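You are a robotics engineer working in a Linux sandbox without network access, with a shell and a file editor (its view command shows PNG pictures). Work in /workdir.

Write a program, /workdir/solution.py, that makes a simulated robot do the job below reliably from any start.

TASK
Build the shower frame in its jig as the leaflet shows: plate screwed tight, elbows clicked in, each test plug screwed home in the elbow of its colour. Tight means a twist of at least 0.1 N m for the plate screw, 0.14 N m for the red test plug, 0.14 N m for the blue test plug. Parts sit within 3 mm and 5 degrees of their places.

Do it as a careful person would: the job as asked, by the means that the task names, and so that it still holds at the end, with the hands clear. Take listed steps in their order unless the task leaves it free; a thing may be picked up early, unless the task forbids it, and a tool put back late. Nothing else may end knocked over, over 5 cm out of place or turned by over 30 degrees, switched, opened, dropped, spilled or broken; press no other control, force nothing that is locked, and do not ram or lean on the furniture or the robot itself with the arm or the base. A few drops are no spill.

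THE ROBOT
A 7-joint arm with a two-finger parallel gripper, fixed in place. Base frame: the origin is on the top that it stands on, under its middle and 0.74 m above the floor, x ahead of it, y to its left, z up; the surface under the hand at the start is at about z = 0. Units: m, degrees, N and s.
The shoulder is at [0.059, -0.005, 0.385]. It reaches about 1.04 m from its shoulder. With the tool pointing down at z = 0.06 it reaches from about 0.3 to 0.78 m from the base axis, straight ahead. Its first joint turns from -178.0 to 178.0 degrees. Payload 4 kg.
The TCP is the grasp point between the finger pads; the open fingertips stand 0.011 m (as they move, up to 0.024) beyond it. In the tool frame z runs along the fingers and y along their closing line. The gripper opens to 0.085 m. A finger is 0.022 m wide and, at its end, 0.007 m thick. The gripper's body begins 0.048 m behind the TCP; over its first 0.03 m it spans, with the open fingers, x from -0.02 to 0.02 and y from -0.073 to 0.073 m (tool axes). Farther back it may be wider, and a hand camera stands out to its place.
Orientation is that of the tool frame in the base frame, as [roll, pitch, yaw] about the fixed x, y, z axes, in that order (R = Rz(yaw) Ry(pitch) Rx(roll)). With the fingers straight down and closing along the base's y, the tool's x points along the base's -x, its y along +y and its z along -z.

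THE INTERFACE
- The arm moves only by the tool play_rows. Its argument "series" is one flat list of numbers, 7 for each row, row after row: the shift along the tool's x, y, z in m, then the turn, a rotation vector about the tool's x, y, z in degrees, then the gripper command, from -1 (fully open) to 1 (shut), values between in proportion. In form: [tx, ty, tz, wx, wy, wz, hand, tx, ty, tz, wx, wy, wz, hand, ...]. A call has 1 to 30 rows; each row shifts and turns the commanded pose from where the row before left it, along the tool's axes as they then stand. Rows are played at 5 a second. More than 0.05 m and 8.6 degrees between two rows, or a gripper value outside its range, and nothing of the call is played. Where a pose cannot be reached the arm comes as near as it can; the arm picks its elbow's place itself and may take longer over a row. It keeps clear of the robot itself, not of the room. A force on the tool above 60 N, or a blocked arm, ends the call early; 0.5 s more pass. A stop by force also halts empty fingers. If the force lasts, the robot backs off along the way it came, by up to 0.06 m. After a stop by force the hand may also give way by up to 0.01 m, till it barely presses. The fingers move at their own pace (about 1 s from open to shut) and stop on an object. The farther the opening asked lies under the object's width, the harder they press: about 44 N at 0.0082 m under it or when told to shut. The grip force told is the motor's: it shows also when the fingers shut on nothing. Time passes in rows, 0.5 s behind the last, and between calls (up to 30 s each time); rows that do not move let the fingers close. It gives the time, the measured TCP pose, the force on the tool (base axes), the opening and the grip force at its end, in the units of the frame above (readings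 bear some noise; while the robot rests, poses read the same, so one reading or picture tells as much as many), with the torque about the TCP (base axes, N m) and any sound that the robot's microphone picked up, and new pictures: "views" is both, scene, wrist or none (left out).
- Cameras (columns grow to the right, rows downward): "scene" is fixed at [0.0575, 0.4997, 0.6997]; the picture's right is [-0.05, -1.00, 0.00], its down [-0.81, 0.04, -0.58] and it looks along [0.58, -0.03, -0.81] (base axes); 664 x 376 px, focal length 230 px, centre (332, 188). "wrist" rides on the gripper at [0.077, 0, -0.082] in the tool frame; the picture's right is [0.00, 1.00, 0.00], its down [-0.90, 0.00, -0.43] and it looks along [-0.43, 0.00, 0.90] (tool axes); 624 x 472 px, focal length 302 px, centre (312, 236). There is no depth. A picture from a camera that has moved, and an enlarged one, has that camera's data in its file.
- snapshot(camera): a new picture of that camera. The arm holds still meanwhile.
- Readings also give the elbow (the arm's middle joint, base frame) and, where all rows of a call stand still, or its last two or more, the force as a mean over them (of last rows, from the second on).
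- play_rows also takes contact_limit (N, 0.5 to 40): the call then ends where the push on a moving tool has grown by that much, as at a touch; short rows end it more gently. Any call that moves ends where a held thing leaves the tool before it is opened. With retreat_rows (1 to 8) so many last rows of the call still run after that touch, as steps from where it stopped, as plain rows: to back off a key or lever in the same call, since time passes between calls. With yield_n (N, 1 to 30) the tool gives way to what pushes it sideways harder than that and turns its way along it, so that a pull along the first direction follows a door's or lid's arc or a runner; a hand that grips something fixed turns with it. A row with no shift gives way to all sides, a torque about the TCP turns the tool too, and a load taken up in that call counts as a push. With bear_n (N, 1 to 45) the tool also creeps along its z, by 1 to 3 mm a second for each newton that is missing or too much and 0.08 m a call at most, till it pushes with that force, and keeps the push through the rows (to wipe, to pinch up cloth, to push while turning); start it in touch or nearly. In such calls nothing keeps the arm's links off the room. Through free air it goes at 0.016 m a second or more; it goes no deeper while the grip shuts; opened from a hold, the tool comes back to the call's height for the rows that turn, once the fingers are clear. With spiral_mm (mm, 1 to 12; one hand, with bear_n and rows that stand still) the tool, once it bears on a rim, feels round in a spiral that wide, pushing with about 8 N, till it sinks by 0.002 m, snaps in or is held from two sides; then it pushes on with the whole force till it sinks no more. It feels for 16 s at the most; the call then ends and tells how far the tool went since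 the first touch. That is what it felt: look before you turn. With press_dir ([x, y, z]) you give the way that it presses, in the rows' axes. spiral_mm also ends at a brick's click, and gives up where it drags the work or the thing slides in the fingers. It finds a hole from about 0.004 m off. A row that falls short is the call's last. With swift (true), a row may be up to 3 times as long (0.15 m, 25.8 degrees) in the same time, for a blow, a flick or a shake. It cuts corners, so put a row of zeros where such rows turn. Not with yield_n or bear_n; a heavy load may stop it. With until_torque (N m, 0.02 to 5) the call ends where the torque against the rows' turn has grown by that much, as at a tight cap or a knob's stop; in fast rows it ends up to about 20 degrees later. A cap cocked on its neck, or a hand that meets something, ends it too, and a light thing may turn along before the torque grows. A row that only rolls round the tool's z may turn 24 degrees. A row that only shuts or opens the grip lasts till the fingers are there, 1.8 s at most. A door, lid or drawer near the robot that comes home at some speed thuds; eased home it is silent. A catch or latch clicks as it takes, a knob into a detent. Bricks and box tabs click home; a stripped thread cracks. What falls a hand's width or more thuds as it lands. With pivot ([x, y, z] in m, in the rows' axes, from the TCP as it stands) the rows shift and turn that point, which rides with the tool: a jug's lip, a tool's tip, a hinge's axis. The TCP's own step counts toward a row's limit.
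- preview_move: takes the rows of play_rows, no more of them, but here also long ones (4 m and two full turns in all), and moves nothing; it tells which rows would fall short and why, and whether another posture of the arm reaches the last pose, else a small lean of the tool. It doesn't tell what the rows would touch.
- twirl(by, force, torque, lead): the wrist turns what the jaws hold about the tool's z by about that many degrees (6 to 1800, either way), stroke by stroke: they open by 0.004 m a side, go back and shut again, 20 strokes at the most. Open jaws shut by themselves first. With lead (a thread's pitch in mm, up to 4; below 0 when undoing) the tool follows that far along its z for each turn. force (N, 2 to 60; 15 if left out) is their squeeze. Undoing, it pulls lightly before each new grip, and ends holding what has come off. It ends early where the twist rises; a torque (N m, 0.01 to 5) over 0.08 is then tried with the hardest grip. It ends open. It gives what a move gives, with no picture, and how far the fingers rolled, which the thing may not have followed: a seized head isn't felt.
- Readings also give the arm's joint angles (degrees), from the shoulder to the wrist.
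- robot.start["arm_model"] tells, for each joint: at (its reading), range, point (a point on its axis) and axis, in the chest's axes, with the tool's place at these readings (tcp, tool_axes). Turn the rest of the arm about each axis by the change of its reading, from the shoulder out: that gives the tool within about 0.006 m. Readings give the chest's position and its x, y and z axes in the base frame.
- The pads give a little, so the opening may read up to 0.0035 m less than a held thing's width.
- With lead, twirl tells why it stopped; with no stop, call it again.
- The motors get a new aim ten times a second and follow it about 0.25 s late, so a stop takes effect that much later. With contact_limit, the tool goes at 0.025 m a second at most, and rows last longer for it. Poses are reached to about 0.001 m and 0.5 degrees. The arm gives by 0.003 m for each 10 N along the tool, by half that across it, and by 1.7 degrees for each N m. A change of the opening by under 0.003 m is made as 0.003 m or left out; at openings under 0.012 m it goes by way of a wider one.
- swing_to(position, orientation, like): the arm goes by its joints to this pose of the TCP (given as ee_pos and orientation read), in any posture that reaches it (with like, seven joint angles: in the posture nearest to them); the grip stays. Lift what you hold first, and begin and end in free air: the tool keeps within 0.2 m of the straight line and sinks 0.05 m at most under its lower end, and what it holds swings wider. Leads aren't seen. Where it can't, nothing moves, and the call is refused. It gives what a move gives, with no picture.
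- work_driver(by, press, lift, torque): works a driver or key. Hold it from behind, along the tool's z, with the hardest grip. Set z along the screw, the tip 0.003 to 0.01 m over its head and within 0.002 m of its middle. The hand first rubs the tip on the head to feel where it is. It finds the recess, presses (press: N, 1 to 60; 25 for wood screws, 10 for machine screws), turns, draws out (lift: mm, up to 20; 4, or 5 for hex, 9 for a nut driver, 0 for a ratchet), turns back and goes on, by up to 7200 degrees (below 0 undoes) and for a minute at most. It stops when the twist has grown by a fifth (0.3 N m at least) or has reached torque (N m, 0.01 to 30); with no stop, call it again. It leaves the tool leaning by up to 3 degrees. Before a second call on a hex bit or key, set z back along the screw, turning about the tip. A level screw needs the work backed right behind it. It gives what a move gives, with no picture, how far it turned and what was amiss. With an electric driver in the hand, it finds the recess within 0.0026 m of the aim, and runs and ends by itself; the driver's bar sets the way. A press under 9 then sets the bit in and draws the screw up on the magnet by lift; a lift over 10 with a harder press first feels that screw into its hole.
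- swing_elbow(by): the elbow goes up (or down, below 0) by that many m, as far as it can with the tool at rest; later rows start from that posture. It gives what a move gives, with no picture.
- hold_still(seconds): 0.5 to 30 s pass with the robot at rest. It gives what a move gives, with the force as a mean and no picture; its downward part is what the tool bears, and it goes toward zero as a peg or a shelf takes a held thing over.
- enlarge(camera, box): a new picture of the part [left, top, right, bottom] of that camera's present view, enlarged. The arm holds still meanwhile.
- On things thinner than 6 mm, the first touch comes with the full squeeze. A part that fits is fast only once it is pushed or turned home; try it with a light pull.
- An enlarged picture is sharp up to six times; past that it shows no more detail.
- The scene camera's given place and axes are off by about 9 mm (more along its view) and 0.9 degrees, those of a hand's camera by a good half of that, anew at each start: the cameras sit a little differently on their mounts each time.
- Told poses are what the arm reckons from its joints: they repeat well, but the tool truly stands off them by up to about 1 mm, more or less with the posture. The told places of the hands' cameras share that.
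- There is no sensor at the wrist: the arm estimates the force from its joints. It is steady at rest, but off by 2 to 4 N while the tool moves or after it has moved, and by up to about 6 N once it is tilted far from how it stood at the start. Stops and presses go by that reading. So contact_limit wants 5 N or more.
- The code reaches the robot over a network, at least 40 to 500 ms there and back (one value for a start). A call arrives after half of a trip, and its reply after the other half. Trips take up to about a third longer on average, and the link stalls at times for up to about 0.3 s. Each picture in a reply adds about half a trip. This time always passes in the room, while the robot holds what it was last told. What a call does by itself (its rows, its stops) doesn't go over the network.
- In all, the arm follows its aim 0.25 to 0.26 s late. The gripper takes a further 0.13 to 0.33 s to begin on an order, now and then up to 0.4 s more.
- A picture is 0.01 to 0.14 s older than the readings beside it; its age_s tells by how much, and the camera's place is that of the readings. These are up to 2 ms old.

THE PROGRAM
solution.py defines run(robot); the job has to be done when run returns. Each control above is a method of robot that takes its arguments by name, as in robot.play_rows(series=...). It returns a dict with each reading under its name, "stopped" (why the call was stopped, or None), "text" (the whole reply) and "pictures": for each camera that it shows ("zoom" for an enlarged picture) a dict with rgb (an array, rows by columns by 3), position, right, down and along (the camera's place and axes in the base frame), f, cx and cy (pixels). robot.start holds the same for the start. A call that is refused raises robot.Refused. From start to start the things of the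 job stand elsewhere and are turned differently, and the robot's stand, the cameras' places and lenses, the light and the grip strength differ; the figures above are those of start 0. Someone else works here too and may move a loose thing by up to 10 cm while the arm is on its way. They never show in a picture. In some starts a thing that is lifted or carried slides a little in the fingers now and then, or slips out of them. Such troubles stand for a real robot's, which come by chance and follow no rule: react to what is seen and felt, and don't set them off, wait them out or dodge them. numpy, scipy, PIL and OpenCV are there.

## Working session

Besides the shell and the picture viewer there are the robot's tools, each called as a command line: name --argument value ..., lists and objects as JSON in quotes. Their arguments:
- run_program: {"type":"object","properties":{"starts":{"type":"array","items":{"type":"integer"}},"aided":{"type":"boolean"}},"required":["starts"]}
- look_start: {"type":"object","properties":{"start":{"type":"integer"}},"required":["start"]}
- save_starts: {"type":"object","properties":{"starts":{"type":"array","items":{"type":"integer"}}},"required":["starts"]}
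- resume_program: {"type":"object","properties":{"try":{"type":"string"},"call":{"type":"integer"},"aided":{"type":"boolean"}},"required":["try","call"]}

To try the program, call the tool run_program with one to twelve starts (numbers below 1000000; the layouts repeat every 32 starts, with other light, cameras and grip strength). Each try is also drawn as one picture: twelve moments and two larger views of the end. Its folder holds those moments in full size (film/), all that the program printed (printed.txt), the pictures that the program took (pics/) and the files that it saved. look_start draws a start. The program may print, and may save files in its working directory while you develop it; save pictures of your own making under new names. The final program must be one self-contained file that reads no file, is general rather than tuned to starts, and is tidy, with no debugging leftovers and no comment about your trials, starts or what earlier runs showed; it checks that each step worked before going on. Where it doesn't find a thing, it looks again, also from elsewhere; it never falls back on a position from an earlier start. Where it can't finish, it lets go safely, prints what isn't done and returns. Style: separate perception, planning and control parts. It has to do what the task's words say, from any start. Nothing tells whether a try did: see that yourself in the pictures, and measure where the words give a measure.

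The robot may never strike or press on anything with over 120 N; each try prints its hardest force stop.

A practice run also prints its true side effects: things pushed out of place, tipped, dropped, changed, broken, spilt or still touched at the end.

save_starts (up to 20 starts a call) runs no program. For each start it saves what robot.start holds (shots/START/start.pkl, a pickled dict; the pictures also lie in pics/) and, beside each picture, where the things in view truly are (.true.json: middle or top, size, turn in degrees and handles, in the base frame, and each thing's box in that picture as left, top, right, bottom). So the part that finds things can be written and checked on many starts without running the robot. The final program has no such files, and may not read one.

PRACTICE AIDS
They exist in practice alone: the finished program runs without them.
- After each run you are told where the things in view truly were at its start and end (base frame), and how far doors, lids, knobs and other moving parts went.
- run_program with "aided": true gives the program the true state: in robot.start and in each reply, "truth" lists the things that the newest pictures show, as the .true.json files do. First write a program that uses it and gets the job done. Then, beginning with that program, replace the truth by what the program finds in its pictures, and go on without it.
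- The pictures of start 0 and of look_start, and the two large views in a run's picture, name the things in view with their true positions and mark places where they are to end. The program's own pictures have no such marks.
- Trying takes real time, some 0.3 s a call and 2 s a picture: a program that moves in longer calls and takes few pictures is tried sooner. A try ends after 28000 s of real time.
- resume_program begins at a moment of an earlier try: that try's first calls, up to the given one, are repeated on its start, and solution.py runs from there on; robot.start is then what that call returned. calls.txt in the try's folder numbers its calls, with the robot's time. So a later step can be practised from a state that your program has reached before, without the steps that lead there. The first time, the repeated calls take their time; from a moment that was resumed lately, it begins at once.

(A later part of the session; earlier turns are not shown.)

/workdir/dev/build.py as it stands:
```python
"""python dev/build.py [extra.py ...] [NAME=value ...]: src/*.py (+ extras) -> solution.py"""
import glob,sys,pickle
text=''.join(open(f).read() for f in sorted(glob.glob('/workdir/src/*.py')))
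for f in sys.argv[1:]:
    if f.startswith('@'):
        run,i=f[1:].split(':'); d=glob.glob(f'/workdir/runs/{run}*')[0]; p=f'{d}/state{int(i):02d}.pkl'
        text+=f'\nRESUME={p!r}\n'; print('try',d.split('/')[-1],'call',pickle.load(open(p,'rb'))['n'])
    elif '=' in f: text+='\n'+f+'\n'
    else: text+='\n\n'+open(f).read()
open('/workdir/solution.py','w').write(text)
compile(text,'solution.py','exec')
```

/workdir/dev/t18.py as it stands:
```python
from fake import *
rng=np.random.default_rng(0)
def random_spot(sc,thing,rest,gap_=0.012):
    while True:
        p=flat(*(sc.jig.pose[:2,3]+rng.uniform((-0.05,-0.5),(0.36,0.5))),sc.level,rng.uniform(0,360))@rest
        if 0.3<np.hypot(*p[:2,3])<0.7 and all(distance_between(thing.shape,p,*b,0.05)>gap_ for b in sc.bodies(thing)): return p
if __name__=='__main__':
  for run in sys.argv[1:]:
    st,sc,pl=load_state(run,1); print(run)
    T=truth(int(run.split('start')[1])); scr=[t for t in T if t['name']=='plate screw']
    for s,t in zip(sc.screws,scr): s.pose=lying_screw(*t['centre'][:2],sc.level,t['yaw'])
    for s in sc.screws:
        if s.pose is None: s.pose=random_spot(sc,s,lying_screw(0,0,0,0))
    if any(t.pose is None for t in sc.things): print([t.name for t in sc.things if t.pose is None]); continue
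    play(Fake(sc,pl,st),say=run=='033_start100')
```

```bash
cd /workdir/dev && sed -n 1,200p fake.py | cut -c1-220; export OMP_NUM_THREADS=1; (timeout 500 python t47.py 1 25 > /tmp/o1 2>&1 &  timeout 500 python t47.py 2 25 > /tmp/o2 2>&1; wait); cut -c1-170 /tmp/o1 /tmp/o2
```

```text
# kinematic fake robot with perfect perception, to exercise the planner and the flow of steps
from S import *
import traceback
class FakeArm(Arm):
    def __init__(s, pose, reach, b):
        s.order, s.heard, s.aim, s.pose, s.opening, s.stopped, s.reach, s.b = -1.0, [], pose, pose, 0.085, None, reach, b
        s.rows = 0; s.robot = type('R', (), dict(Refused=KeyError)); s.upd(); s.worst = (1, None)
    def upd(s):
        p = s.reach.posture(s.pose, getattr(s, 'joints', None))
        if p is None: raise RuntimeError('out of reach')
        jump = np.abs(p[0] - getattr(s, 'joints', p[0])).max(); s.joints = p[0]
        if jump > 60 or np.abs(p[0][4:]).max() > 170: s.b.notes.append(f'JUMP{jump:.0f} {p[0].round()}')
    def swing(s, goal, joints):
        s.aim = s.pose = goal; s.rows += np.abs(joints - s.joints).max() / 5; s.joints = joints; s.swings = getattr(s, 'swings', 0) + 1; return True
    def follow(s, poses, rest=0, wary=True, **o):
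        for p in poses: s.aim = s.pose = p; s.upd(); s.rows += 1
        return True
    def grip(s, w): s.opening = w
    def picture(s, box=None): return s.b.first_picture
class Fake(Builder):
    def __init__(s, sc, pl, st):
        s.scene, s.planner, s.reach = sc, pl, pl.reach; s.camera = Camera(); s.camera.mount = st['mount']
        s.arm = FakeArm(pl.reach.polar(0.36, 0, 0.36), pl.reach, s); s.first_picture = st['lens']; s.load = None; s.notes = []
    def look(s, *a): return type('V', (), dict(pose=s.arm.pose @ s.camera.mount))
    def refit(s, *a, **k): return True
    def weigh_up(s, v): pass
    def look_round(s, t): s.look_down_at(t.middle, 0.33)
    def check_load(s): pass
    def hunt(s, t):
        s.views_round(t.middle, 0.36, 4); s.views_round(t.middle, 0.19 + 0.45 * t.size, 5, 28); t.lost = False
        s.notes.append('hunt')
    def lift(s, thing, grasp, height):
        s.arm.opening = grasp.width; s.load = Load(thing, inv(s.arm.pose) @ thing.pose, grasp.width); s.arm.move(shift(z=height) @ s.arm.aim)
        s.notes.append(f'lift c{grasp.cost:.1f} e{s.planner.effort(s.arm.pose):.1f}')
    def lower(s, seat, entry, *a, **k):
        s.arm.move(seat @ inv(s.load.hold)); return seat
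    def set_down(s, spot):
        t = s.load.thing; s.travel(shift(z=0.02) @ spot @ inv(s.load.hold)); s.arm.move(spot @ inv(s.load.hold)); s.let_go(); s.notes.append(f'down t{angle_between(t.pose[:3,2],EZ):.0f}')
        if t not in s.scene.screws:
            up = t.shape.toppled(unit(t.pose[2, :3] + np.random.normal(0, 0.04, 3))); mid = t.middle
            R = stood_on(t.pose[:3, :3] @ up) @ t.pose; t.pose = R; R[:2, 3] += (mid - t.middle)[:2] + np.random.normal(0, 0.005, 2) * (angle_between(up, EZ) > 15)
            R[2, 3] += s.scene.level - apply(R, t.shape.probes)[:, 2].min(); s.notes.append(f'>{angle_between(up, EZ):.0f}')
    def drag(s, t):
        tool, slide = s.planner.way_to_drag(t); s.arm.grip(0); s.travel(shift(z=0.03) @ tool); s.arm.move(slide @ tool); s.arm.move(shift(z=0.035) @ s.arm.aim); t.pose = slide @ t.pose; s.notes.append(f'drag{(slide[:2,3]
    def square_plate(s): s.look_down_at(s.scene.plate.middle, 0.22)
    def turn_screw(s, t, tight): s.hover_over(t, 0.015, 0.04, 110)
    def click_in(s, c, top=0.04):
        e = s.scene.elbows[c]; s.arm.grip(0.019); s.travel(tool_down(e.pose[:3, 3] + (top + 0.036) * EZ, heading(e.pose[:3, 3] - s.reach.shoulder))); return True
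    def tighten_plug(s, c):
        for r in (-40, 139): s.hover_over(s.scene.plugs[c], 0.0135, 0.07, r)
import S
_fit = S.fit
def nofit(shape, pose, *a, **k): return Fit(pose, 1, 100)
def play(b, first=1, last=99, say=True):
    S.fit = nofit; ok = True
    for i, (name, step) in enumerate(b.steps()):
        if i < first or i > last: continue
        t = time.process_time(); b.notes = []; r0 = b.arm.rows
        try: step()
        except Exception as e:
            print('  FAIL', i, name, repr(e), [f.name for f in traceback.extract_tb(e.__traceback__)][1:], b.notes); ok = False; break
        if say or 'JUMP' in str(b.notes) or len(b.notes) > 4 or time.process_time() - t > 20: print('  ', i, name, f'cpu{time.process_time() - t:.0f} rows{b.arm.rows - r0:.0f} sw{b.arm.swings}', b.notes)
    S.fit = _fit
    return ok
150 stand [27. -9. 15.] y-166 ok cpu14 c0.0 e0.0 t79 c0.0 e0.3
151 margin [96. -9. 15.] y175 ok cpu49 drag[95. 55.] c0.0 e0.0 t79 c0.0 e0.0
135 plate [52. 47. 81.] y-139 ok cpu21 c1.5 e0.0 t79 c0.0 e0.2
142 well [25. 19. 15.] y-177 FAIL NoWay('found no way to take the first plate screw')['fetch', 'make_room', 'drag', 'way_to_drag'] cpu37 
155 noggin [-73. 107.  78.] y-50 ok cpu14 c0.7 e0.0 t79 c0.0 e0.0
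151 stand [23. -1. 15.] y-70 ok cpu4 c0.0 e2.2
142 margin [118. -15.  15.] y-122 ok cpu18 c1.5 e0.0 t79 c0.0 e0.0
140 plate [50. 33. 81.] y64 ok cpu18 c1.6 e0.0 t79 c0.0 e0.2
152 well [16. 31. 15.] y-132 FAIL NoWay('found no way to take the first plate screw')['fetch', 'make_room', 'drag', 'way_to_drag'] cpu21 
146 noggin [-67.  79.  78.] y-109 FAIL NoWay('found no way to take the first plate screw')['fetch', 'make_room', 'drag', 'way_to_drag'] cpu31 
158 stand [-7. -2. 15.] y84 ok cpu4 c0.0 e1.9
136 margin [ 97. -37.  15.] y-30 ok cpu42 c2.4 e0.0 t79 c0.0 e0.6
142 plate [51.  1. 81.] y54 ok cpu14 c1.6 e0.0 t79 c0.0 e0.2
156 well [-22. -22.  15.] y140 ok cpu43 c3.0 e3.0 JUMP5 [ 17.  27.   0. 135. 170. -28. -17.] JUMP4 [ 17.  24.   0. 134. 171. -31. -19.] JUMP2 [ 17.  23.   0. 134. 172. -3
142 noggin [-52. -42.  78.] y-129 ok cpu11 c1.2 e0.0 t79 c0.0 e0.0
142 stand [-7. -3. 15.] y-34 ok cpu14 c1.5 e0.0 t79 c0.0 e0.2
146 margin [95. 70. 15.] y161 ok cpu82 c3.6 e0.0 t79 c0.0 e0.5
164 plate [ 61. -11.  81.] y-144 ok cpu13 c0.0 e0.0 t79 c0.0 e0.0
141 well [ 2. 22. 15.] y-117 ok cpu14 c1.5 e0.0 t79 c0.0 e0.0
143 noggin [ -71. -136.   78.] y63 ok cpu12 c2.3 e0.2 t79 c0.0 e0.0
157 stand [ 2. -1. 15.] y130 ok cpu14 c0.0 e0.0 t79 c0.0 e0.2
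160 stand [-12.   8.  15.] y54 ok cpu10 c1.5 e0.0 t79 c0.0 e0.2
141 margin [101.  27.  15.] y-39 ok cpu40 c2.3 e0.0 t79 c0.0 e0.3
162 plate [ 51. -40.  81.] y-173 ok cpu21 c1.6 e0.0 t79 c0.0 e0.3
158 well [ 8. 66. 15.] y167 ok cpu29 c0.0 e0.0 t79 c0.0 e0.0
158 noggin [-46.  28.  78.] y-39 ok cpu7 c0.4 e1.4
151 stand [-6. -7. 15.] y176 ok cpu13 c0.0 e0.0 t79 c0.0 e0.0
153 margin [113.  15.  15.] y15 ok cpu34 c0.6 e0.0 t79 c0.0 e0.4
153 plate [ 55. -49.  81.] y161 ok cpu15 c0.7 e0.0 t79 c0.0 e0.4
141 well [-20. -12.  15.] y103 ok cpu45 c2.6 e0.7 t79 c0.0 e0.0
144 noggin [-61.  51.  78.] y-35 ok cpu18 c1.6 e0.0 t79 c0.0 e0.0
163 stand [ 18. -11.  15.] y-63 ok cpu3 c0.0 e2.2
161 margin [100.  95.  15.] y69 ok cpu37 drag[70.  0.] c0.4 e3.9
150 plate [ 64. -29.  81.] y-12 ok cpu25 c0.7 e0.0 t79 c0.0 e0.2
152 well [-2. 18. 15.] y-39 FAIL NoWay('found no way to take the first plate screw')['fetch', 'make_room', 'drag', 'way_to_drag'] cpu15 
156 noggin [-67. -23.  78.] y106 ok cpu4 c0.0 e2.1
139 stand [ 9. 11. 15.] y70 ok cpu7 c0.0 e2.4
137 margin [86. 58. 15.] y-92 FAIL NoWay('found no way to take the first plate screw')['fetch', 'make_room', 'drag', 'way_to_drag'] cpu37 
166 plate [ 69. -26.  81.] y65 ok cpu28 c1.6 e0.0 t79 c0.0 e0.6
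163 well [-16. -98.  15.] y61 FAIL NoWay('found no way to take the first plate screw')['fetch', 'make_room', 'drag', 'way_to_drag'] cpu16 
159 noggin [-62. -81.  78.] y24 FAIL NoWay('found no way to take the first plate screw')['fetch', 'make_room', 'drag', 'way_to_drag'] cpu8 
138 stand [ -8. -10.  15.] y-24 ok cpu12 c0.7 e0.0 t79 c0.0 e0.5
137 margin [93. 88. 15.] y-64 FAIL NoWay('found no free way for the hand')['fetch', 'make_room', 'drag', 'travel', 'route'] cpu42 
145 plate [ 49. -21.  81.] y108 ok cpu18 c1.6 e0.0 t79 c0.0 e0.0
```

```bash
cd /workdir && python dev/build.py dev/hook.py dev/drill2.py STOP=8
```

```text
(no output)
```

run_program --starts '[200,195,197,198]' --aided true

```text
start 200: the program ran to its end; ended at 1590 s after 605 calls; force stops 0; side effects: none; picture: runs/057_start200/film.png
truly, at the start (base frame, m): housed stud middle [0.251, 0.676, 0.032], turned 154.0 degrees; housed stud middle [0.356, -0.07, 0.032], turned -8.0 degrees; drilled noggin middle [0.348, 0.516, 0.016], turned -3.0 degrees; clip noggin middle [0.321, 0.407, 0.029], turned -5.0 degrees; mixer plate middle [0.487, 0.21, 0.01], turned -85.0 degrees; plate screw middle [0.453, 0.03, 0.004], turned -8.0 degrees; red elbow tail middle [0.167, -0.221, 0.02], turned -89.0 degrees; red test plug middle [0.463, -0.18, 0.019], turned 136.0 degrees; plate screw middle [0.543, -0.098, 0.004], turned -116.0 degrees; blue elbow tail middle [0.237, -0.154, 0.02], turned -89.0 degrees; blue test plug middle [0.396, -0.153, 0.019], turned 71.0 degrees; orange screwdriver middle [0.266, -0.314, 0.015], turned 14.0 degrees
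truly, at the end (base frame, m): housed stud middle [0.296, 0.3, 0.047], turned 0.0 degrees; housed stud middle [0.296, 0.03, 0.047], turned 0.0 degrees; drilled noggin middle [0.357, 0.166, 0.062], turned 90.0 degrees; clip noggin middle [0.237, 0.165, 0.075], turned -90.0 degrees; mixer plate middle [0.356, 0.166, 0.088], turned -90.0 degrees; red test plug middle [0.463, -0.18, 0.019], turned 136.0 degrees; plate screw middle [0.52, 0.455, 0.004], turned -79.0 degrees; blue elbow tail middle [0.237, -0.154, 0.02], turned -89.0 degrees; blue test plug middle [0.396, -0.153, 0.019], turned 71.0 degrees; leaflet middle [0.635, 0.165, 0.133], turned -90.0 degrees
first plate screw in its insert: the first plate screw has left the fingers
first plate screw in its insert: the first plate screw has left the fingers
DROP first plate screw [0.42 0.06 0.24]
first plate screw in its insert: the first plate screw has left the fingers
DROP first plate screw [0.51 0.18 0.11]
first plate screw in its insert: the first plate screw has left the fingers
first plate screw in its insert: the fingers met something on their way down to the first plate screw
first plate screw in its insert: the first plate screw has left the fingers
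first plate screw in its insert: found no way to take the first plate screw
<run_path>.Trouble: GAVE UP first plate screw in its insert

start 195: the program ran to its end; ended at 1996 s after 927 calls; force stops 0; side effects: none; picture: runs/057_start195/film.png
truly, at the start (base frame, m): housed stud middle [0.239, 0.642, 0.032], turned -88.0 degrees; housed stud middle [0.314, -0.043, 0.032], turned -1.0 degrees; drilled noggin middle [0.32, 0.485, 0.016], turned 0.0 degrees; clip noggin middle [0.312, 0.409, 0.029], turned -5.0 degrees; mixer plate middle [0.478, 0.207, 0.01], turned -88.0 degrees; plate screw middle [0.48, 0.344, 0.004], turned 76.0 degrees; red elbow tail middle [0.251, -0.21, 0.02], turned -91.0 degrees; red test plug middle [0.569, -0.005, 0.019], turned 119.0 degrees; plate screw middle [0.454, -0.042, 0.004], turned 110.0 degrees; blue elbow tail middle [0.31, -0.125, 0.02], turned -87.0 degrees; blue test plug middle [0.482, -0.178, 0.019], turned 174.0 degrees; leaflet middle [0.628, 0.255, 0.133], turned -90.0 degrees
truly, at the end (base frame, m): housed stud middle [0.296, 0.301, 0.047], turned -180.0 degrees; housed stud middle [0.296, 0.031, 0.047], turned 0.0 degrees; drilled noggin middle [0.357, 0.165, 0.062], turned 90.0 degrees; clip noggin middle [0.237, 0.165, 0.075], turned -90.0 degrees; mixer plate middle [0.357, 0.166, 0.088], turned -90.0 degrees; plate screw middle [0.357, 0.19, 0.081], turned -172.0 degrees; red elbow tail middle [0.251, -0.21, 0.02], turned -91.0 degrees; red test plug middle [0.569, -0.005, 0.019], turned 119.0 degrees; plate screw middle [0.357, 0.14, 0.081], turned -102.0 degrees; blue elbow tail middle [0.31, -0.125, 0.02], turned -87.0 degrees; leaflet middle [0.628, 0.255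, 0.133], turned -90.0 degrees
drilled noggin on the studs: the drilled noggin has left the fingers
DROP first plate screw [0.47 0.06 0.16]
first plate screw in its insert: the first plate screw has left the fingers
first plate screw in its insert: found no way to take the first plate screw
DROP second plate screw [0.37 0.13 0.16]
second plate screw in its insert: the second plate screw has left the fingers
second plate screw in its insert: the fingers met something on their way down to the second plate screw
DROP second plate screw [0.39 0.12 0.16]
second plate screw in its insert: the second plate screw has left the fingers
DROP second plate screw [0.46 0.06 0.16]
second plate screw in its insert: the second plate screw has left the fingers
second plate screw in its insert: the second plate screw has left the fingers

start 197: the program ran to its end; ended at 1756 s after 790 calls; force stops 0; side effects: none; picture: runs/057_start197/film.png
truly, at the start (base frame, m): housed stud middle [0.229, 0.558, 0.032], turned -3.0 degrees; housed stud middle [0.279, -0.061, 0.032], turned 8.0 degrees; drilled noggin middle [0.32, 0.488, 0.016], turned 0.0 degrees; clip noggin middle [0.333, 0.419, 0.029], turned -2.0 degrees; mixer plate middle [0.458, 0.26, 0.01], turned -91.0 degrees; red elbow tail middle [0.24, -0.224, 0.02], turned -93.0 degrees; red test plug middle [0.512, -0.036, 0.019], turned -117.0 degrees; plate screw middle [0.468, 0.108, 0.004], turned 69.0 degrees; blue elbow tail middle [0.238, -0.153, 0.02], turned -97.0 degrees; blue test plug middle [0.46, -0.174, 0.019], turned -132.0 degrees; leaflet middle [0.623, 0.241, 0.133], turned -91.0 degrees
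truly, at the end (base frame, m): housed stud middle [0.296, 0.301, 0.047], turned 0.0 degrees; housed stud middle [0.296, 0.031, 0.047], turned 0.0 degrees; drilled noggin middle [0.356, 0.166, 0.062], turned 90.0 degrees; clip noggin middle [0.236, 0.166, 0.075], turned 90.0 degrees; mixer plate middle [0.356, 0.166, 0.088], turned -90.0 degrees; plate screw middle [0.456, 0.154, 0.004], turned 14.0 degrees; red elbow tail middle [0.24, -0.224, 0.02], turned -93.0 degrees; red test plug middle [0.512, -0.036, 0.019], turned -117.0 degrees; plate screw middle [0.356, 0.191, 0.081], turned 75.0 degrees; blue elbow tail middle [0.238, -0.153, 0.02], turned -97.0 degrees; leaflet middle [0.623, 0.241, 0.133], turned -91.0 degrees; orange screwdriver middle [0.392, -0.322, 0.015], turned -10.0 degrees
DROP first plate screw [ 0.54 -0.06  0.13]
first plate screw in its insert: the first plate screw has left the fingers
DROP second plate screw [0.42 0.11 0.16]
second plate screw in its insert: the second plate screw has left the fingers
second plate screw in its insert: the second plate screw has left the fingers
second plate screw in its insert: the second plate screw has left the fingers
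second plate screw in its insert: the fingers closed to 0 mm on the second plate screw
second plate screw in its insert: the fingers closed to 0 mm on the second plate screw
DROP second plate screw [ 0.54 -0.25  0.19]
second plate screw in its insert: the second plate screw has left the fingers
DROP second plate screw [0.45 0.09 0.16]
second plate screw in its insert: the second plate screw has left the fingers
<run_path>.Trouble: GAVE UP second plate screw in its insert

start 198: the program ran to its end; ended at 2639 s after 1073 calls; force stops 0; side effects: none; picture: runs/057_start198/film.png
truly, at the start (base frame, m): housed stud middle [0.394, 0.716, 0.032], turned -165.0 degrees; housed stud middle [0.294, 0.045, 0.032], turned 9.0 degrees; drilled noggin middle [0.236, 0.588, 0.016], turned -2.0 degrees; clip noggin middle [0.298, 0.502, 0.029], turned 4.0 degrees; mixer plate middle [0.465, 0.316, 0.01], turned -97.0 degrees; plate screw middle [0.488, 0.067, 0.004], turned -137.0 degrees; red elbow tail middle [0.278, -0.116, 0.02], turned -85.0 degrees; red test plug middle [0.507, -0.017, 0.019], turned 117.0 degrees; blue elbow tail middle [0.258, -0.036, 0.02], turned -86.0 degrees; blue test plug middle [0.531, -0.124, 0.019], turned 49.0 degrees; leaflet middle [0.63, 0.309, 0.133], turned -89.0 degrees
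truly, at the end (base frame, m): housed stud middle [0.296, 0.401, 0.047], turned 180.0 degrees; housed stud middle [0.296, 0.131, 0.047], turned 0.0 degrees; drilled noggin middle [0.356, 0.265, 0.062], turned 90.0 degrees; clip noggin middle [0.236, 0.266, 0.075], turned 90.0 degrees; mixer plate middle [0.356, 0.266, 0.088], turned -90.0 degrees; plate screw middle [0.356, 0.24, 0.081], turned 99.0 degrees; red elbow tail middle [0.278, -0.116, 0.02], turned -85.0 degrees; red test plug middle [0.507, -0.017, 0.019], turned 117.0 degrees; plate screw middle [0.356, 0.29, 0.081], turned -17.0 degrees; blue elbow tail middle [0.258, -0.036, 0.02], turned -86.0 degrees; blue test plug middle [0.531, -0.124, 0.019], turned 49.0 degrees; leaflet middle [0.637, 0.31, 0.133], turned -87.0 degrees
DROP first plate screw [ 0.41 -0.06  0.22]
first plate screw in its insert: the first plate screw has left the fingers
DROP first plate screw [0.45 0.15 0.45]
first plate screw in its insert: the first plate screw has left the fingers
first plate screw in its insert: the arm touched something and has backed off
DROP first plate screw [0.39 0.26 0.16]
first plate screw in its insert: the first plate screw has left the fingers
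DROP second plate screw [0.38 0.08 0.23]
second plate screw in its insert: the second plate screw has left the fingers
second plate screw in its insert: the arm touched something and has backed off
DROP second plate screw [0.43 0.2  0.16]
second plate screw in its insert: the second plate screw has left the fingers
DROP second plate screw [0.37 0.06 0.23]
second plate screw in its insert: the second plate screw has left the fingers
```

```bash
cd /workdir && awk '/first plate screw in its insert/{k++} k>=1' runs/057_start200/log.txt | head -5; grep -n "step\|===" runs/057_start200/log.txt | head -12; awk '/fit.*mixer plate/{k++} k>=4' runs/057_start200/log.txt | grep -vE "^ round|^   -> *$|^  screw hunt|^  confirm hunt" | sed 's/ *\]/]/g; s/\[ */[/g; s/  */ /g; s/plate screw/scr/g; s/mixer plate [^;]*;//' | cut -c1-170 | head -130
```

```text
=== 6 first plate screw in its insert (call 200, cpu 36)
 hunt first plate screw False
  #201 swing_to 0 {'like': [-11, 46, 0, 104, 0, 30, -1]} t480.5 [513.5, -85.0, 97.2] [179.8, 0.0, -11.5] F[1.4, -1.9, 1.3] T[0.29, 0.22, -0.18] w85.1 g0 q[-11, 46, 0, 104, 1, 30, -2] ez0.68
  #202 play_rows 5  t482.5 [512.8, -84.8, 77.8] [179.8, 0.0, -11.5] F[2.2, -3.4, 2.4] T[0.47, 0.26, -0.1] w85.1 g0 q[-11, 48, 0, 104, 1, 28, -2] ez0.67
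  screw hunt03 [ 0.54 -0.1   0.  ]
1:=== 0 survey of the bench (call 0, cpu 1)
34:=== 1 right stud in the jig (call 26, cpu 15)
72:=== 2 left stud in the jig (call 57, cpu 17)
127:=== 3 drilled noggin on the studs (call 111, cpu 26)
158:=== 4 clip noggin on the studs (call 141, cpu 30)
190:=== 5 mixer plate on the drilled noggin (call 172, cpu 33)
219:=== 6 first plate screw in its insert (call 200, cpu 36)
 fit48 weigh mixer plate s0.70 n730 d[-0.04 0. -0.06][0.09 0.04 0.02]
 fit49 refit drilled noggin s0.90 n203 (355.3 165.2 46.3 y90.08 t0.0) d[-0.32 -0.08 0.15][0. 0. 0.01]
 #192 play_rows 5 t456.9 [355.2, 165.4, 107.2] [179.8, -0.3, 90.2] F[3.3, -2.4, -1.6] T[0.24, 0.57, 0.01] w52.1 g46 q[28, 37, -1, 128, 2, 15, 59] ez0.72
 #193 play_rows 6 {'contact_limit': 10} t459.0 [355.4, 165.3, 101.2] [179.9, -0.1, 90.3] F[2.5, -3.0, 2.8] T[-0.19, 0.53, -0.03] w52.1 g47 q[28, 38, -1, 128, 3, 14, 59] e
 #194 play_rows 1 t461.5 [355.4, 165.3, 101.2] [179.9, -0.2, 90.3] F[2.3, -3.7, 0.3] T[0.45, 0.41, -0.13] w62.3 g0 q[28, 38, -1, 128, 3, 14, 59] ez0.71
 #195 play_rows 6 t463.6 [355.3, 165.4, 149.9] [179.9, -0.2, 90.3] F[2.7, -0.6, -0.2] T[0.05, 0.33, -0.26] w62.3 g0 q[27, 30, -2, 126, 3, 23, 59] ez0.75
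 #196 play_rows 1 t465.1 [355.2, 165.3, 149.7] [179.9, -0.1, 89.8] F[1.8, -0.7, 0.1] T[0.03, 0.19, -0.24] w85.1 g0 q[27, 30, -2, 126, 2, 23, 58] ez0.75
 #197 swing_to 0 {'like': [29, 17, 0, 121, 0, 42, 60]} t467.3 [348.9, 159.8, 244.9] [180.0, -0.1, 89.2] F[1.8, -2.1, -0.7] T[0.24, 0.25, 0.0] w85.1 g0 q[28, 16, 0, 122, 0
 #199 swing_to 0 {'like': [31, 18, 0, 120, 0, 43, -61]} t475.1 [353.7, 173.8, 245.5] [-179.9, 0.0, -30.6] F[2.0, -2.0, -0.6] T[0.32, 0.37, -0.19] w85.1 g0 q[32, 18, 2, 12
 fit50 refit mixer plate s0.74 n1733 (354.8 165.7 76.3 y-89.78 t0.5) d[-0.53 -0.49 -2.08][-0.46 0.08 0.14]
 truth housed stud [0.296, 0.3, 0.047] 0.0 t0; housed stud [0.296, 0.03, 0.047] 0.0 t0; drilled noggin [0.357, 0.166, 0.062] 90.0 t0; clip noggin [0.237, 0.165, 0.075] -9
=== 6 first scr in its insert (call 200, cpu 36)
 hunt first scr False
 #201 swing_to 0 {'like': [-11, 46, 0, 104, 0, 30, -1]} t480.5 [513.5, -85.0, 97.2] [179.8, 0.0, -11.5] F[1.4, -1.9, 1.3] T[0.29, 0.22, -0.18] w85.1 g0 q[-11, 46, 0, 104,
 #202 play_rows 5 t482.5 [512.8, -84.8, 77.8] [179.8, 0.0, -11.5] F[2.2, -3.4, 2.4] T[0.47, 0.26, -0.1] w85.1 g0 q[-11, 48, 0, 104, 1, 28, -2] ez0.67
 -> (547.8 -96.8 7.5 y8.96 t79.0)
 #204 play_rows 3 t487.1 [513.1, -85.2, 97.6] [179.8, -0.1, -11.5] F[3.7, -2.5, -1.2] T[0.4, 0.52, -0.14] w85.1 g0 q[-11, 46, 0, 104, 1, 30, -2] ez0.68
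 #205 swing_to 0 {'like': [-15, 48, 0, 98, 0, 34, 94]} t492.9 [529.5, -126.3, 97.0] [-180.0, 0.0, 78.6] F[0.3, -3.2, 0.2] T[0.49, 0.07, -0.18] w85.1 g0 q[-17, 48, -2, 98,
 #206 play_rows 5 t494.8 [529.5, -125.9, 83.6] [-180.0, 0.0, 78.6] F[2.9, -2.7, 1.0] T[0.39, 0.38, -0.09] w85.1 g0 q[-17, 49, -2, 99, 3, 32, 91] ez0.66
 #208 play_rows 4 t497.4 [529.0, -125.9, 167.6] [179.9, 0.0, 78.6] F[2.3, -3.2, -1.9] T[0.39, 0.48, -0.17] w85.1 g0 q[-17, 40, -2, 97, 2, 43, 92] ez0.71
 #209 swing_to 0 {'like': [-8, 41, 0, 94, 0, 45, -93]} t508.0 [553.9, -69.5, 167.0] [-179.9, 0.0, -101.4] F[3.1, -2.4, 0.3] T[0.36, 0.42, -0.08] w85.1 g0 q[-7, 41, 2, 94,
 #210 play_rows 6 t510.0 [554.5, -69.5, 83.7] [-179.8, 0.0, -101.4] F[1.5, -3.2, 1.8] T[0.47, 0.27, -0.11] w85.1 g0 q[-7, 50, 2, 96, -3, 34, -90] ez0.65
 => 0.75 (547.5 -96.8 6.4 y9.40 t78.8)  scr [0.453, 0.03, 0.004] -8.0 t79; scr [0.543, -0.098, 0.004] -116.0 t79;
 truth  scr [0.453, 0.03, 0.004] -8.0 t79; scr [0.543, -0.098, 0.004] -116.0 t79;
 found (547.5 -96.8 6.4 y9.40 t78.8) middle [541.57 -97.82 5.2]
 hunt second scr False
 #212 play_rows 4 t514.0 [554.6, -69.3, 167.3] [-179.8, 0.0, -101.4] F[0.3, -2.3, -1.1] T[0.27, -0.02, -0.13] w85.1 g0 q[-7, 41, 2, 94, -2, 44, -92] ez0.70
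 #213 swing_to 0 {'like': [8, 40, 0, 113, 0, 27, -123]} t516.6 [469.1, 56.3, 117.3] [-179.8, -0.2, -115.2] F[2.2, -2.6, -1.0] T[0.35, 0.2, -0.19] w85.1 g0 q[10, 40, 3, 11
 #214 play_rows 5 t518.6 [469.3, 56.6, 78.1] [-179.9, -0.2, -115.2] F[3.3, -3.9, 2.1] T[0.57, 0.34, -0.11] w85.1 g0 q[10, 45, 2, 114, -4, 21, -119] ez0.68
 -> (448.7 34.3 7.5 y117.52 t79.0) (450.3 30.4 7.5 y118.17 t79.0)
 #216 play_rows 4 t523.6 [469.3, 55.9, 137.5] [-179.8, -0.2, -115.2] F[2.6, -0.6, -0.8] T[0.12, 0.41, -0.15] w85.1 g0 q[9, 37, 2, 113, -2, 30, -121] ez0.72
 #217 swing_to 0 {'like': [5, 37, 0, 123, 0, 20, -1]} t530.8 [420.9, 33.3, 117.1] [179.9, 0.0, 4.3] F[3.8, -1.9, -0.7] T[0.31, 0.48, -0.2] w85.1 g0 q[4, 37, -1, 123, 2, 2
 #218 play_rows 5 t532.8 [420.8, 33.2, 83.8] [179.9, 0.0, 4.3] F[1.5, -2.6, 0.2] T[0.36, 0.22, -0.08] w85.1 g0 q[5, 42, -1, 123, 2, 15, -3] ez0.70
 #220 play_rows 4 t535.3 [420.3, 33.3, 137.5] [179.9, 0.0, 4.3] F[0.6, -3.4, -1.8] T[0.48, 0.1, -0.17] w85.1 g0 q[4, 34, -1, 122, 2, 24, -3] ez0.73
 #221 swing_to 0 {'like': [0, 37, 0, 115, 0, 29, 124]} t542.9 [463.3, 0.5, 137.2] [180.0, -0.1, 123.9] F[2.9, -3.4, 0.4] T[0.46, 0.31, 0.03] w85.1 g0 q[0, 37, 0, 114, 0, 
 #222 play_rows 6 t545.0 [462.7, 0.3, 83.7] [180.0, -0.1, 123.9] F[2.9, -2.5, 0.0] T[0.4, 0.4, -0.05] w85.1 g0 q[-1, 44, -1, 115, 1, 21, 123] ez0.69
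 => 0.75 (448.9 34.7 6.3 y118.17 t78.4)  scr [0.453, 0.03, 0.004] -8.0 t79;
 truth  scr [0.453, 0.03, 0.004] -8.0 t79;
 found (448.9 34.7 6.3 y118.17 t78.4) middle [451.68 29.36 5.05]
 #224 play_rows 3 t550.0 [462.3, 0.7, 117.8] [180.0, -0.1, 123.9] F[3.6, -3.1, -1.4] T[0.45, 0.52, -0.06] w85.1 g0 q[-1, 39, -1, 115, 1, 26, 123] ez0.71
 #225 swing_to 0 {'like': [2, 40, 0, 113, 0, 27, 94]} t552.8 [475.0, 12.6, 117.5] [-179.8, 0.0, 95.3] F[0.7, -3.8, -0.4] T[0.46, 0.1, -0.17] w85.1 g0 q[1, 40, -1, 112, 1,
 #226 play_rows 5 t554.7 [475.3, 12.7, 95.2] [-179.9, -0.1, 95.4] F[2.0, -3.4, 0.9] T[0.51, 0.31, 0.05] w85.1 g0 q[1, 43, -1, 113, 2, 24, 92] ez0.69
 fit51 refit screw stand s0.91 n199 (479.7 39.5 -0.4 y90.06 t0.0) d[-0.53 -0.75 -1.59][0. 0. 0.19]
 #228 play_rows 3 t557.1 [474.9, 12.5, 117.5] [-179.9, -0.1, 95.4] F[0.9, -3.7, -2.1] T[0.56, 0.16, -0.13] w85.1 g0 q[1, 40, -1, 112, 2, 27, 92] ez0.71
 #229 swing_to 0 {'like': [-9, 34, 0, 93, 0, 53, 88]} t559.5 [538.6, -80.6, 235.5] [179.8, -0.1, 78.6] F[3.3, -1.9, -1.2] T[0.37, 0.45, -0.1] w85.1 g0 q[-10, 34, 0, 93, 0
 #231 swing_to 0 {'like': [-12, 46, 0, 102, 0, 31, 21]} t571.1 [520.4, -94.6, 97.5] [-180.0, -0.2, 9.5] F[3.7, -2.8, 0.0] T[0.4, 0.65, -0.09] w85.1 g0 q[-12, 46, 0, 102, 
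 #232 play_rows 5 t573.0 [520.4, -94.4, 67.6] [-180.0, -0.2, 9.5] F[1.7, -2.2, 2.7] T[0.31, 0.2, -0.02] w85.1 g0 q[-12, 50, 0, 102, 0, 28, 22] ez0.66
 fit55 refit first scr s0.61 n297 (547.2 -96.7 5.1 y8.97 t78.8) d[1.25 0.2 -0.55][0.42 0. -0.08]
 #234 play_rows 1 t577.8 [520.5, -94.4, 67.6] [-180.0, -0.3, 9.5] F[1.7, -2.2, 2.7] T[0.31, 0.22, -0.03] w21.3 g0 q[-12, 50, 0, 102, 0, 28, 22] ez0.66
 #235 play_rows 5 t579.7 [548.4, -96.6, 46.2] [180.0, -0.2, 9.0] F[2.0, -3.6, 1.0] T[0.48, 0.21, -0.02] w21.3 g0 q[-11, 54, 0, 96, -1, 29, 21] ez0.63
 fit56 refit first scr s0.71 n287 (547.6 -97.0 5.2 y9.23 t78.8) d[-0.06 -0.39 0.32][-0.26 -0. 0.05]
 #237 play_rows 4 t582.1 [548.8, -97.2, 46.3] [180.0, -0.2, 9.0] F[2.0, -3.2, 1.3] T[0.41, 0.18, -0.07] w21.3 g0 q[-11, 54, 0, 96, -1, 29, 21] ez0.63
 #238 play_rows 6 {'contact_limit': 9} t584.2 [549.0, -96.7, 28.0] [180.0, -0.2, 9.0] F[3.0, -3.3, 0.6] T[0.55, 0.5, 0.12] w21.3 g0 q[-11, 57, 0, 96, -1, 28, 21] ez0.62
 #239 play_rows 7 {'contact_limit': 6} t586.4 [549.4, -96.7, 24.0] [180.0, -0.2, 9.0] F[2.4, -2.9, 2.3] T[0.43, 0.51, 0.04] w21.3 g0 q[-11, 57, 0, 96, -1, 27, 21] ez0.61 
 #240 play_rows 1 t588.1 [549.5, -96.8, 24.2] [180.0, -0.2, 9.0] F[2.8, -2.9, 2.4] T[0.41, 0.51, 0.04] w10.3 g48 q[-11, 57, 0, 96, -1, 27, 21] ez0.61
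 #241 play_rows 5 t590.0 [549.5, -96.9, 36.0] [180.0, -0.2, 9.0] F[2.2, -3.8, -1.9] T[0.47, 0.41, -0.1] w10.3 g48 q[-11, 56, 0, 96, 0, 28, 21] ez0.62
 fit57 weigh first scr s0.77 n183 d[-0.11 -0.03 -0.17][0.21 -0.32 0.]
 #243 play_rows 6 t593.2 [548.9, -96.9, 150.9] [180.0, -0.2, 9.0] F[2.1, -3.3, -4.0] T[0.51, 0.31, -0.19] w10.3 g48 q[-11, 43, 0, 95, 0, 42, 21] ez0.69
 #244 swing_to 0 {'like': [-12, 51, 0, 77, 0, 53, -119]} t601.5 [623.4, -122.7, 150.8] [-179.9, 0.3, -131.8] F[2.9, -3.9, 0.0] T[0.55, 0.38, -0.2] w10.3 g48 q[-12, 51, 0,
 #245 play_rows 8 t604.0 [623.0, -122.8, 45.3] [-179.9, 0.3, -131.8] F[1.5, -2.9, 0.6] T[0.32, 0.25, -0.14] w10.3 g47 q[-12, 61, 1, 78, -2, 41, -118] ez0.59
 #246 play_rows 10 {'contact_limit': 7} t606.9 [623.4, -123.2, 23.9] [-179.9, 0.3, -131.8] F[0.3, -2.0, 5.5] T[0.43, 0.23, 0.01] w10.3 g48 q[-12, 63, 2, 77, -2, 40, -117]
 #247 play_rows 1 t608.8 [623.3, -123.2, 23.8] [180.0, 0.3, -131.8] F[1.6, -2.3, 1.6] T[0.43, 0.19, -0.01] w20.5 g0 q[-12, 63, 2, 77, -2, 40, -117] ez0.58
 #248 play_rows 6 t610.9 [623.5, -123.2, 71.9] [-179.9, 0.3, -131.8] F[2.1, -2.6, -1.5] T[0.42, 0.22, -0.14] w20.5 g0 q[-12, 58, 2, 78, -3, 44, -117] ez0.61
 #249 play_rows 1 t613.3 [623.5, -123.2, 71.8] [180.0, 0.3, -131.8] F[2.0, -2.5, -1.4] T[0.4, 0.22, -0.15] w85.1 g0 q[-12, 58, 2, 78, -3, 44, -117] ez0.61
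 #250 play_rows 5 t615.5 [622.9, -123.2, 167.8] [180.0, 0.3, -131.8] F[1.8, -3.0, -1.5] T[0.44, 0.29, -0.07] w85.1 g0 q[-12, 49, 2, 76, -2, 54, -118] ez0.66
 #251 swing_to 0 {'like': [-13, 46, 0, 69, 0, 65, -88]} t618.2 [632.2, -134.8, 234.3] [180.0, 0.0, -101.4] F[2.6, -2.5, -1.0] T[0.4, 0.33, -0.18] w85.1 g0 q[-13, 46, 1, 6
 #253 swing_to 0 {'like': [-13, 27, 0, 106, 0, 47, -88]} t624.4 [468.7, -98.2, 235.3] [-179.9, -0.1, -101.5] F[4.4, -3.0, 0.3] T[0.53, 0.65, -0.13] w85.1 g0 q[-12, 27, 2,
 #254 swing_to 0 {'like': [-33, 42, 0, 111, 53, -2, -48]} t628.1 [544.9, -296.5, 143.0] [179.5, -28.0, -27.3] F[2.2, -1.3, 0.2] T[0.12, 0.29, -0.13] w85.1 g0 q[-34, 42, -
 #255 swing_to 0 {'like': [-52, 57, 0, 116, 105, -51, -8]} t632.0 [459.6, -128.5, 101.3] [179.8, -49.9, 48.4] F[6.2, -1.5, 0.8] T[0.19, 0.53, 0.4] w85.1 g0 q[-52, 57, 0, 
 #256 swing_to 0 {'like': [-44, 61, 0, 95, 110, -55, -30]} t634.1 [576.3, -165.8, 101.9] [179.9, -49.9, 48.4] F[3.2, -2.2, -0.3] T[0.23, 0.21, 0.17] w85.1 g0 q[-44, 61, 0
 #257 play_rows 6 t636.3 [576.2, -165.6, 50.0] [179.8, -49.9, 48.4] F[3.1, -1.1, 2.4] T[0.03, 0.5, 0.12] w85.1 g0 q[-44, 68, -1, 93, 108, -53, -25] ez0.55
 fit60 refit first scr s0.60 n293 (624.9 -121.7 4.9 y-131.97 t79.0) d[0.13 0.04 0.13][0.92 -0. -0.18]
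 #259 play_rows 1 t640.3 [576.2, -165.7, 49.9] [179.8, -49.9, 48.4] F[3.6, 0.0, 1.7] T[-0.04, 0.5, 0.05] w21.3 g0 q[-44, 68, -1, 92, 108, -53, -25] ez0.55
 #260 play_rows 6 t642.4 [615.1, -131.9, 45.8] [180.0, -50.0, 47.4] F[3.9, -2.4, 0.9] T[0.16, 0.42, 0.21] w21.3 g0 q[-40, 68, -3, 91, 104, -49, -27] ez0.54
 fit61 refit first scr s0.68 n305 (625.2 -121.6 4.5 y-131.89 t79.0) d[0.3 0.17 -0.31][-0.08 0. 0.02]
 #262 play_rows 4 t644.8 [616.5, -132.0, 46.0] [180.0, -50.0, 47.4] F[4.7, -2.1, 1.2] T[0.1, 0.49, 0.28] w21.3 g0 q[-40, 68, -3, 91, 104, -49, -27] ez0.54
 #263 play_rows 4 t646.5 [616.5, -132.1, 46.1] [180.0, -50.0, 47.4] F[4.8, -2.1, 1.2] T[0.1, 0.49, 0.28] w21.3 g0 q[-40, 68, -3, 91, 104, -49, -27] ez0.54
 #264 play_rows 4 t648.2 [615.1, -131.9, 46.1] [180.0, -50.0, 47.5] F[5.7, -1.5, 1.1] T[0.06, 0.58, 0.29] w21.3 g0 q[-40, 68, -3, 91, 104, -49, -27] ez0.54
 #265 play_rows 6 {'contact_limit': 9} t650.3 [615.3, -132.5, 27.2] [179.3, -49.9, 48.0] F[4.6, 1.2, 0.1] T[-0.05, 0.52, 0.09] w21.3 g0 q[-40, 71, -3, 90, 103, -48, -25] 
 #266 play_rows 7 {'contact_limit': 6} t652.7 [615.4, -132.5, 23.7] [179.4, -49.9, 47.9] F[3.4, 0.2, 1.5] T[-0.03, 0.44, -0.03] w21.3 g0 q[-40, 71, -3, 90, 103, -48, -25]
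 #267 play_rows 1 t654.6 [616.2, -131.6, 24.0] [179.4, -49.9, 48.0] F[3.0, 0.3, 1.6] T[-0.09, 0.38, -0.11] w10.3 g48 q[-40, 71, -3, 90, 103, -48, -25] ez0.52
 #268 play_rows 5 t656.5 [615.7, -131.5, 35.4] [179.4, -49.9, 48.0] F[3.7, -2.0, -0.8] T[0.26, 0.25, 0.03] w10.3 g48 q[-40, 70, -3, 91, 103, -49, -25] ez0.53
 fit62 weigh first scr s0.56 n199 d[0.18 0.09 0.16][-0.76 -0.71 0.01]
 #270 play_rows 5 t660.1 [615.3, -131.6, 118.5] [179.4, -49.9, 48.0] F[3.5, -1.2, -1.9] T[0.29, 0.28, 0.18] w10.3 g48 q[-39, 59, -1, 95, 107, -52, -33] ez0.60
 #271 swing_to 0 {'like': [-13, 0, 0, 134, 107, -25, -33]} t663.5 [594.1, -58.5, 244.8] [162.6, -40.5, 64.9] F[6.5, 1.5, 1.7] T[-0.19, 0.76, 0.08] w0.0 g37 q[-29, 35, -1,
!!! first scr in its insert: the first scr has left the fingers
 hunt first scr (604.0 -52.9 1.2 y-94.87 t70.6)
 #272 play_rows 1 t666.4 [593.2, -61.4, 241.5] [163.0, -40.4, 64.4] F[4.9, -0.6, 2.0] T[-0.05, 0.65, 0.08] w85.1 g0 q[-29, 35, -1, 111, 107, -41, -32] ez0.73
 #273 swing_to 0 {'like': [-36, 27, 0, 131, 99, -42, -14]} t669.2 [476.3, -48.1, 241.7] [163.0, -40.5, 64.4] F[5.8, -1.9, 0.6] T[0.08, 0.65, 0.23] w85.1 g0 q[-37, 27, -1,
 #274 swing_to 0 {'like': [-32, 37, 0, 118, 33, 0, 63]} t674.1 [498.3, -269.9, 153.8] [155.6, 2.5, 64.0] F[4.3, -1.8, -1.6] T[0.19, 0.42, -0.14] w85.1 g0 q[-32, 37, -1, 1
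 #275 swing_to 0 {'like': [-27, 47, 0, 106, -34, 42, 141]} t679.1 [471.8, -81.7, 112.4] [180.0, -23.9, 84.9] F[4.3, -2.8, -0.6] T[0.41, 0.52, 0.0] w85.1 g0 q[-27, 46, 1, 
 #276 swing_to 0 {'like': [-24, 57, 0, 78, -27, 57, 126]} t681.5 [595.8, -106.3, 112.0] [179.9, -24.3, 85.0] F[3.4, -2.5, 0.7] T[0.25, 0.51, -0.01] w85.1 g0 q[-24, 57, 1,
 #277 play_rows 6 t683.6 [596.0, -107.0, 59.3] [-179.8, -23.9, 84.8] F[3.0, -3.3, 1.8] T[0.33, 0.5, 0.03] w85.1 g0 q[-24, 62, 0, 78, -28, 52, 129] ez0.58
 #279 play_rows 4 t688.2 [596.2, -106.5, 110.9] [-179.8, -23.9, 84.8] F[3.0, -2.2, -0.5] T[0.28, 0.33, -0.1] w85.1 g0 q[-24, 57, 0, 78, -27, 56, 126] ez0.62
 #280 swing_to 0 {'like': [-25, 53, 0, 77, -26, 62, 94]} t691.0 [596.3, -115.5, 158.5] [-167.6, -20.5, 52.7] F[3.1, -2.3, -0.9] T[0.34, 0.46, -0.04] w85.1 g0 q[-25, 53, 0
 #282 swing_to 0 {'like': [-24, 53, 0, 76, -26, 62, 33]} t695.8 [601.9, -112.2, 159.7] [-156.0, 0.0, -5.1] F[3.5, -2.3, -0.9] T[0.38, 0.49, -0.08] w85.1 g0 q[-24, 53, 0, 
 #284 play_rows 5 t700.6 [601.2, -112.6, 266.4] [-156.1, 0.0, -5.1] F[1.9, -2.9, -1.8] T[0.43, 0.26, -0.06] w85.1 g0 q[-24, 45, 1, 70, -24, 75, 28] ez0.68
 #285 swing_to 0 {'like': [-5, 40, 0, 75, 0, 65, -120]} t711.3 [613.2, -51.5, 265.9] [180.0, -0.2, -124.9] F[2.4, -3.8, 0.6] T[0.54, 0.48, -0.01] w85.1 g0 q[-5, 40, 0, 75
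 #286 play_rows 7 t713.7 [613.1, -51.6, 172.1] [180.0, -0.2, -124.9] F[1.0, -2.6, 1.6] T[0.29, 0.07, -0.05] w85.1 g0 q[-6, 47, 0, 81, 0, 53, -120] ez0.67
 specks h0 v3 [(507, -182), (477, -191), (594, -47), (432, -14), (630, -47)]
 specks hunt08 [0.61 -0.05]
 specks h15 v3 [(462, 25), (483, 58), (483, 16), (408, 91), (483, 79)]
 specks h78 v3 []
 #288 play_rows 4 t717.7 [612.9, -51.2, 251.4] [-179.9, -0.2, -124.9] F[1.8, -3.4, -0.2] T[0.45, 0.25, -0.18] w85.1 g0 q[-5, 41, 0, 76, 0, 63, -119] ez0.70
 #289 swing_to 0 {'like': [-24, 47, 0, 79, -25, 64, 123]} t731.3 [582.5, -104.9, 200.7] [-179.7, -24.0, 84.6] F[3.6, -1.1, 0.2] T[0.22, 0.49, -0.01] w85.1 g0 q[-25, 47, -
 #290 play_rows 8 t733.8 [581.9, -105.1, 59.3] [179.9, -24.1, 84.9] F[2.2, -3.8, 2.8] T[0.4, 0.23, -0.09] w85.1 g0 q[-26, 61, -2, 81, -28, 50, 130] ez0.59
 #292 play_rows 7 t746.1 [582.0, -105.5, 260.0] [179.8, -24.1, 84.9] F[4.1, -3.3, -2.1] T[0.49, 0.54, -0.04] w85.1 g0 q[-24, 43, 0, 76, -24, 71, 119] ez0.69
 #293 swing_to 0 {'like': [-31, 23, 0, 115, -26, 57, 133]} t755.7 [392.6, -68.2, 259.4] [179.7, -24.1, 84.9] F[5.4, -1.5, -0.3] T[0.3, 0.75, 0.14] w85.1 g0 q[-34, 23, -3,
 #294 swing_to 0 {'like': [-31, 23, 0, 115, 64, 0, 58]} t761.3 [563.2, -297.9, 315.0] [142.0, 20.9, 83.5] F[0.9, -0.9, -2.3] T[-0.11, 0.0, -0.05] w85.1 g0 q[-31, 23, 0, 1
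 #295 swing_to 0 {'like': [-30, 22, 0, 115, 154, -56, -17]} t766.8 [394.4, -61.9, 260.3] [167.2, -20.5, 117.6] F[3.6, -2.7, 0.6] T[0.29, 0.46, 0.02] w85.1 g0 q[-28, 22, 3
 #296 swing_to 0 {'like': [-22, 49, 0, 63, 157, -77, -35]} t770.2 [633.9, -106.0, 260.0] [167.5, -20.7, 117.5] F[1.8, -4.8, -0.1] T[0.52, 0.21, -0.02] w85.1 g0 q[-20, 49,
 #297 play_rows 9 t773.0 [634.3, -105.7, 59.8] [167.4, -20.7, 117.5] F[3.8, -3.9, 1.1] T[0.45, 0.45, 0.01] w85.1 g0 q[-22, 65, 2, 68, 151, -58, -24] ez0.56
 #299 play_rows 7 t780.6 [633.8, -106.1, 260.2] [167.5, -20.6, 117.5] F[3.2, -3.9, -1.8] T[0.63, 0.4, -0.11] w85.1 g0 q[-21, 49, 4, 63, 154, -78, -34] ez0.66
 #300 swing_to 0 {'like': [-30, 22, 0, 115, 154, -57, -18]} t784.7 [394.5, -62.0, 261.6] [167.3, -20.4, 117.4] F[4.0, -3.3, 1.2] T[0.48, 0.48, 0.02] w85.1 g0 q[-28, 22, 2
 #301 swing_to 0 {'like': [-30, 32, 0, 118, 57, -11, 67]} t790.5 [569.3, -242.3, 225.1] [144.8, 13.2, 92.3] F[5.3, -0.3, -1.0] T[0.03, 0.52, -0.23] w85.1 g0 q[-30, 32, 1,
 #302 swing_to 0 {'like': [-31, 41, 0, 121, -39, 36, 151]} t796.4 [394.1, -66.1, 119.6] [179.8, -23.8, 85.6] F[4.6, -4.1, 1.4] T[0.4, 0.47, -0.03] w85.1 g0 q[-31, 41, 0, 
 #303 swing_to 0 {'like': [-23, 60, 0, 68, -26, 62, 123]} t799.7 [633.1, -113.3, 118.9] [-179.8, -24.2, 85.3] F[1.7, -3.7, 0.5] T[0.37, 0.27, -0.22] w85.1 g0 q[-23, 60, 1
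 #305 play_rows 4 t804.8 [633.2, -112.9, 201.6] [-180.0, -24.2, 85.3] F[2.6, -4.4, -1.1] T[0.66, 0.35, -0.08] w85.1 g0 q[-23, 53, 1, 66, -25, 71, 119] ez0.64
 #306 swing_to 0 {'like': [-2, 30, 0, 109, 0, 41, 94]} t808.4 [477.6, -14.7, 201.7] [-180.0, 0.0, 92.1] F[4.7, -3.3, -1.3] T[0.51, 0.6, -0.12] w85.1 g0 q[-2, 30, 1, 109, 
 #307 play_rows 7 t810.6 [477.6, -14.5, 93.2] [-179.9, -0.1, 92.1] F[0.7, -2.6, -0.7] T[0.36, 0.02, -0.03] w85.1 g0 q[-2, 44, 0, 112, 0, 24, 94] ez0.69
 #309 play_rows 3 t815.8 [477.6, -14.8, 117.5] [-180.0, -0.1, 92.1] F[2.2, -4.2, -2.4] T[0.62, 0.3, -0.17] w85.1 g0 q[-2, 40, 0, 112, 0, 28, 94] ez0.71
 #310 swing_to 0 {'like': [4, 37, 0, 121, 0, 22, -1]} t821.9 [431.5, 29.2, 117.8] [180.0, 0.0, 3.4] F[5.1, -3.4, -1.4] T[0.52, 0.68, -0.17] w85.1 g0 q[4, 37, 0, 121, -1, 
 #311 play_rows 5 t823.8 [432.0, 29.3, 93.1] [180.0, 0.0, 3.5] F[2.0, -2.8, 0.6] T[0.4, 0.18, -0.16] w85.1 g0 q[4, 41, 0, 121, -1, 18, 0] ez0.70
 #313 play_rows 5 t829.7 [452.1, 59.9, 93.3] [180.0, 0.1, 7.8] F[3.1, -2.8, 0.0] T[0.28, 0.36, -0.16] w85.1 g0 q[8, 42, 0, 116, 0, 21, -1] ez0.70
 #315 swing_to 0 {'like': [-23, 45, 0, 105, 0, 29, 31]} t836.2 [476.4, -179.9, 97.0] [-179.8, 0.1, 7.8] F[3.9, -0.9, 0.7] T[0.14, 0.64, -0.18] w85.1 g0 q[-24, 46, -1, 105
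 #316 play_rows 5 t838.0 [475.8, -180.2, 78.1] [-179.9, 0.1, 7.8] F[4.0, -4.7, 0.9] T[0.61, 0.55, -0.16] w85.1 g0 q[-24, 48, -1, 105, 1, 27, 30] ez0.67
 -> (505.3 -178.7 7.5 y71.24 t79.0)
 #318 play_rows 3 t843.1 [475.9, -180.2, 97.6] [-179.9, 0.1, 7.8] F[1.3, -3.0, -1.8] T[0.41, 0.14, -0.22] w85.1 g0 q[-24, 45, -1, 105, 1, 30, 30] ez0.68
 #319 swing_to 0 {'like': [-19, 47, 0, 102, 0, 32, -64]} t848.9 [505.9, -154.3, 97.4] [-180.0, 0.1, -82.7] F[0.7, -3.8, -0.1] T[0.53, 0.11, -0.22] w85.1 g0 q[-18, 47, 1, 
 #320 play_rows 5 t850.8 [506.0, -154.2, 83.8] [-180.0, 0.1, -82.7] F[0.9, -3.8, 1.1] T[0.54, 0.19, -0.2] w85.1 g0 q[-18, 48, 1, 102, -2, 30, -61] ez0.67
```

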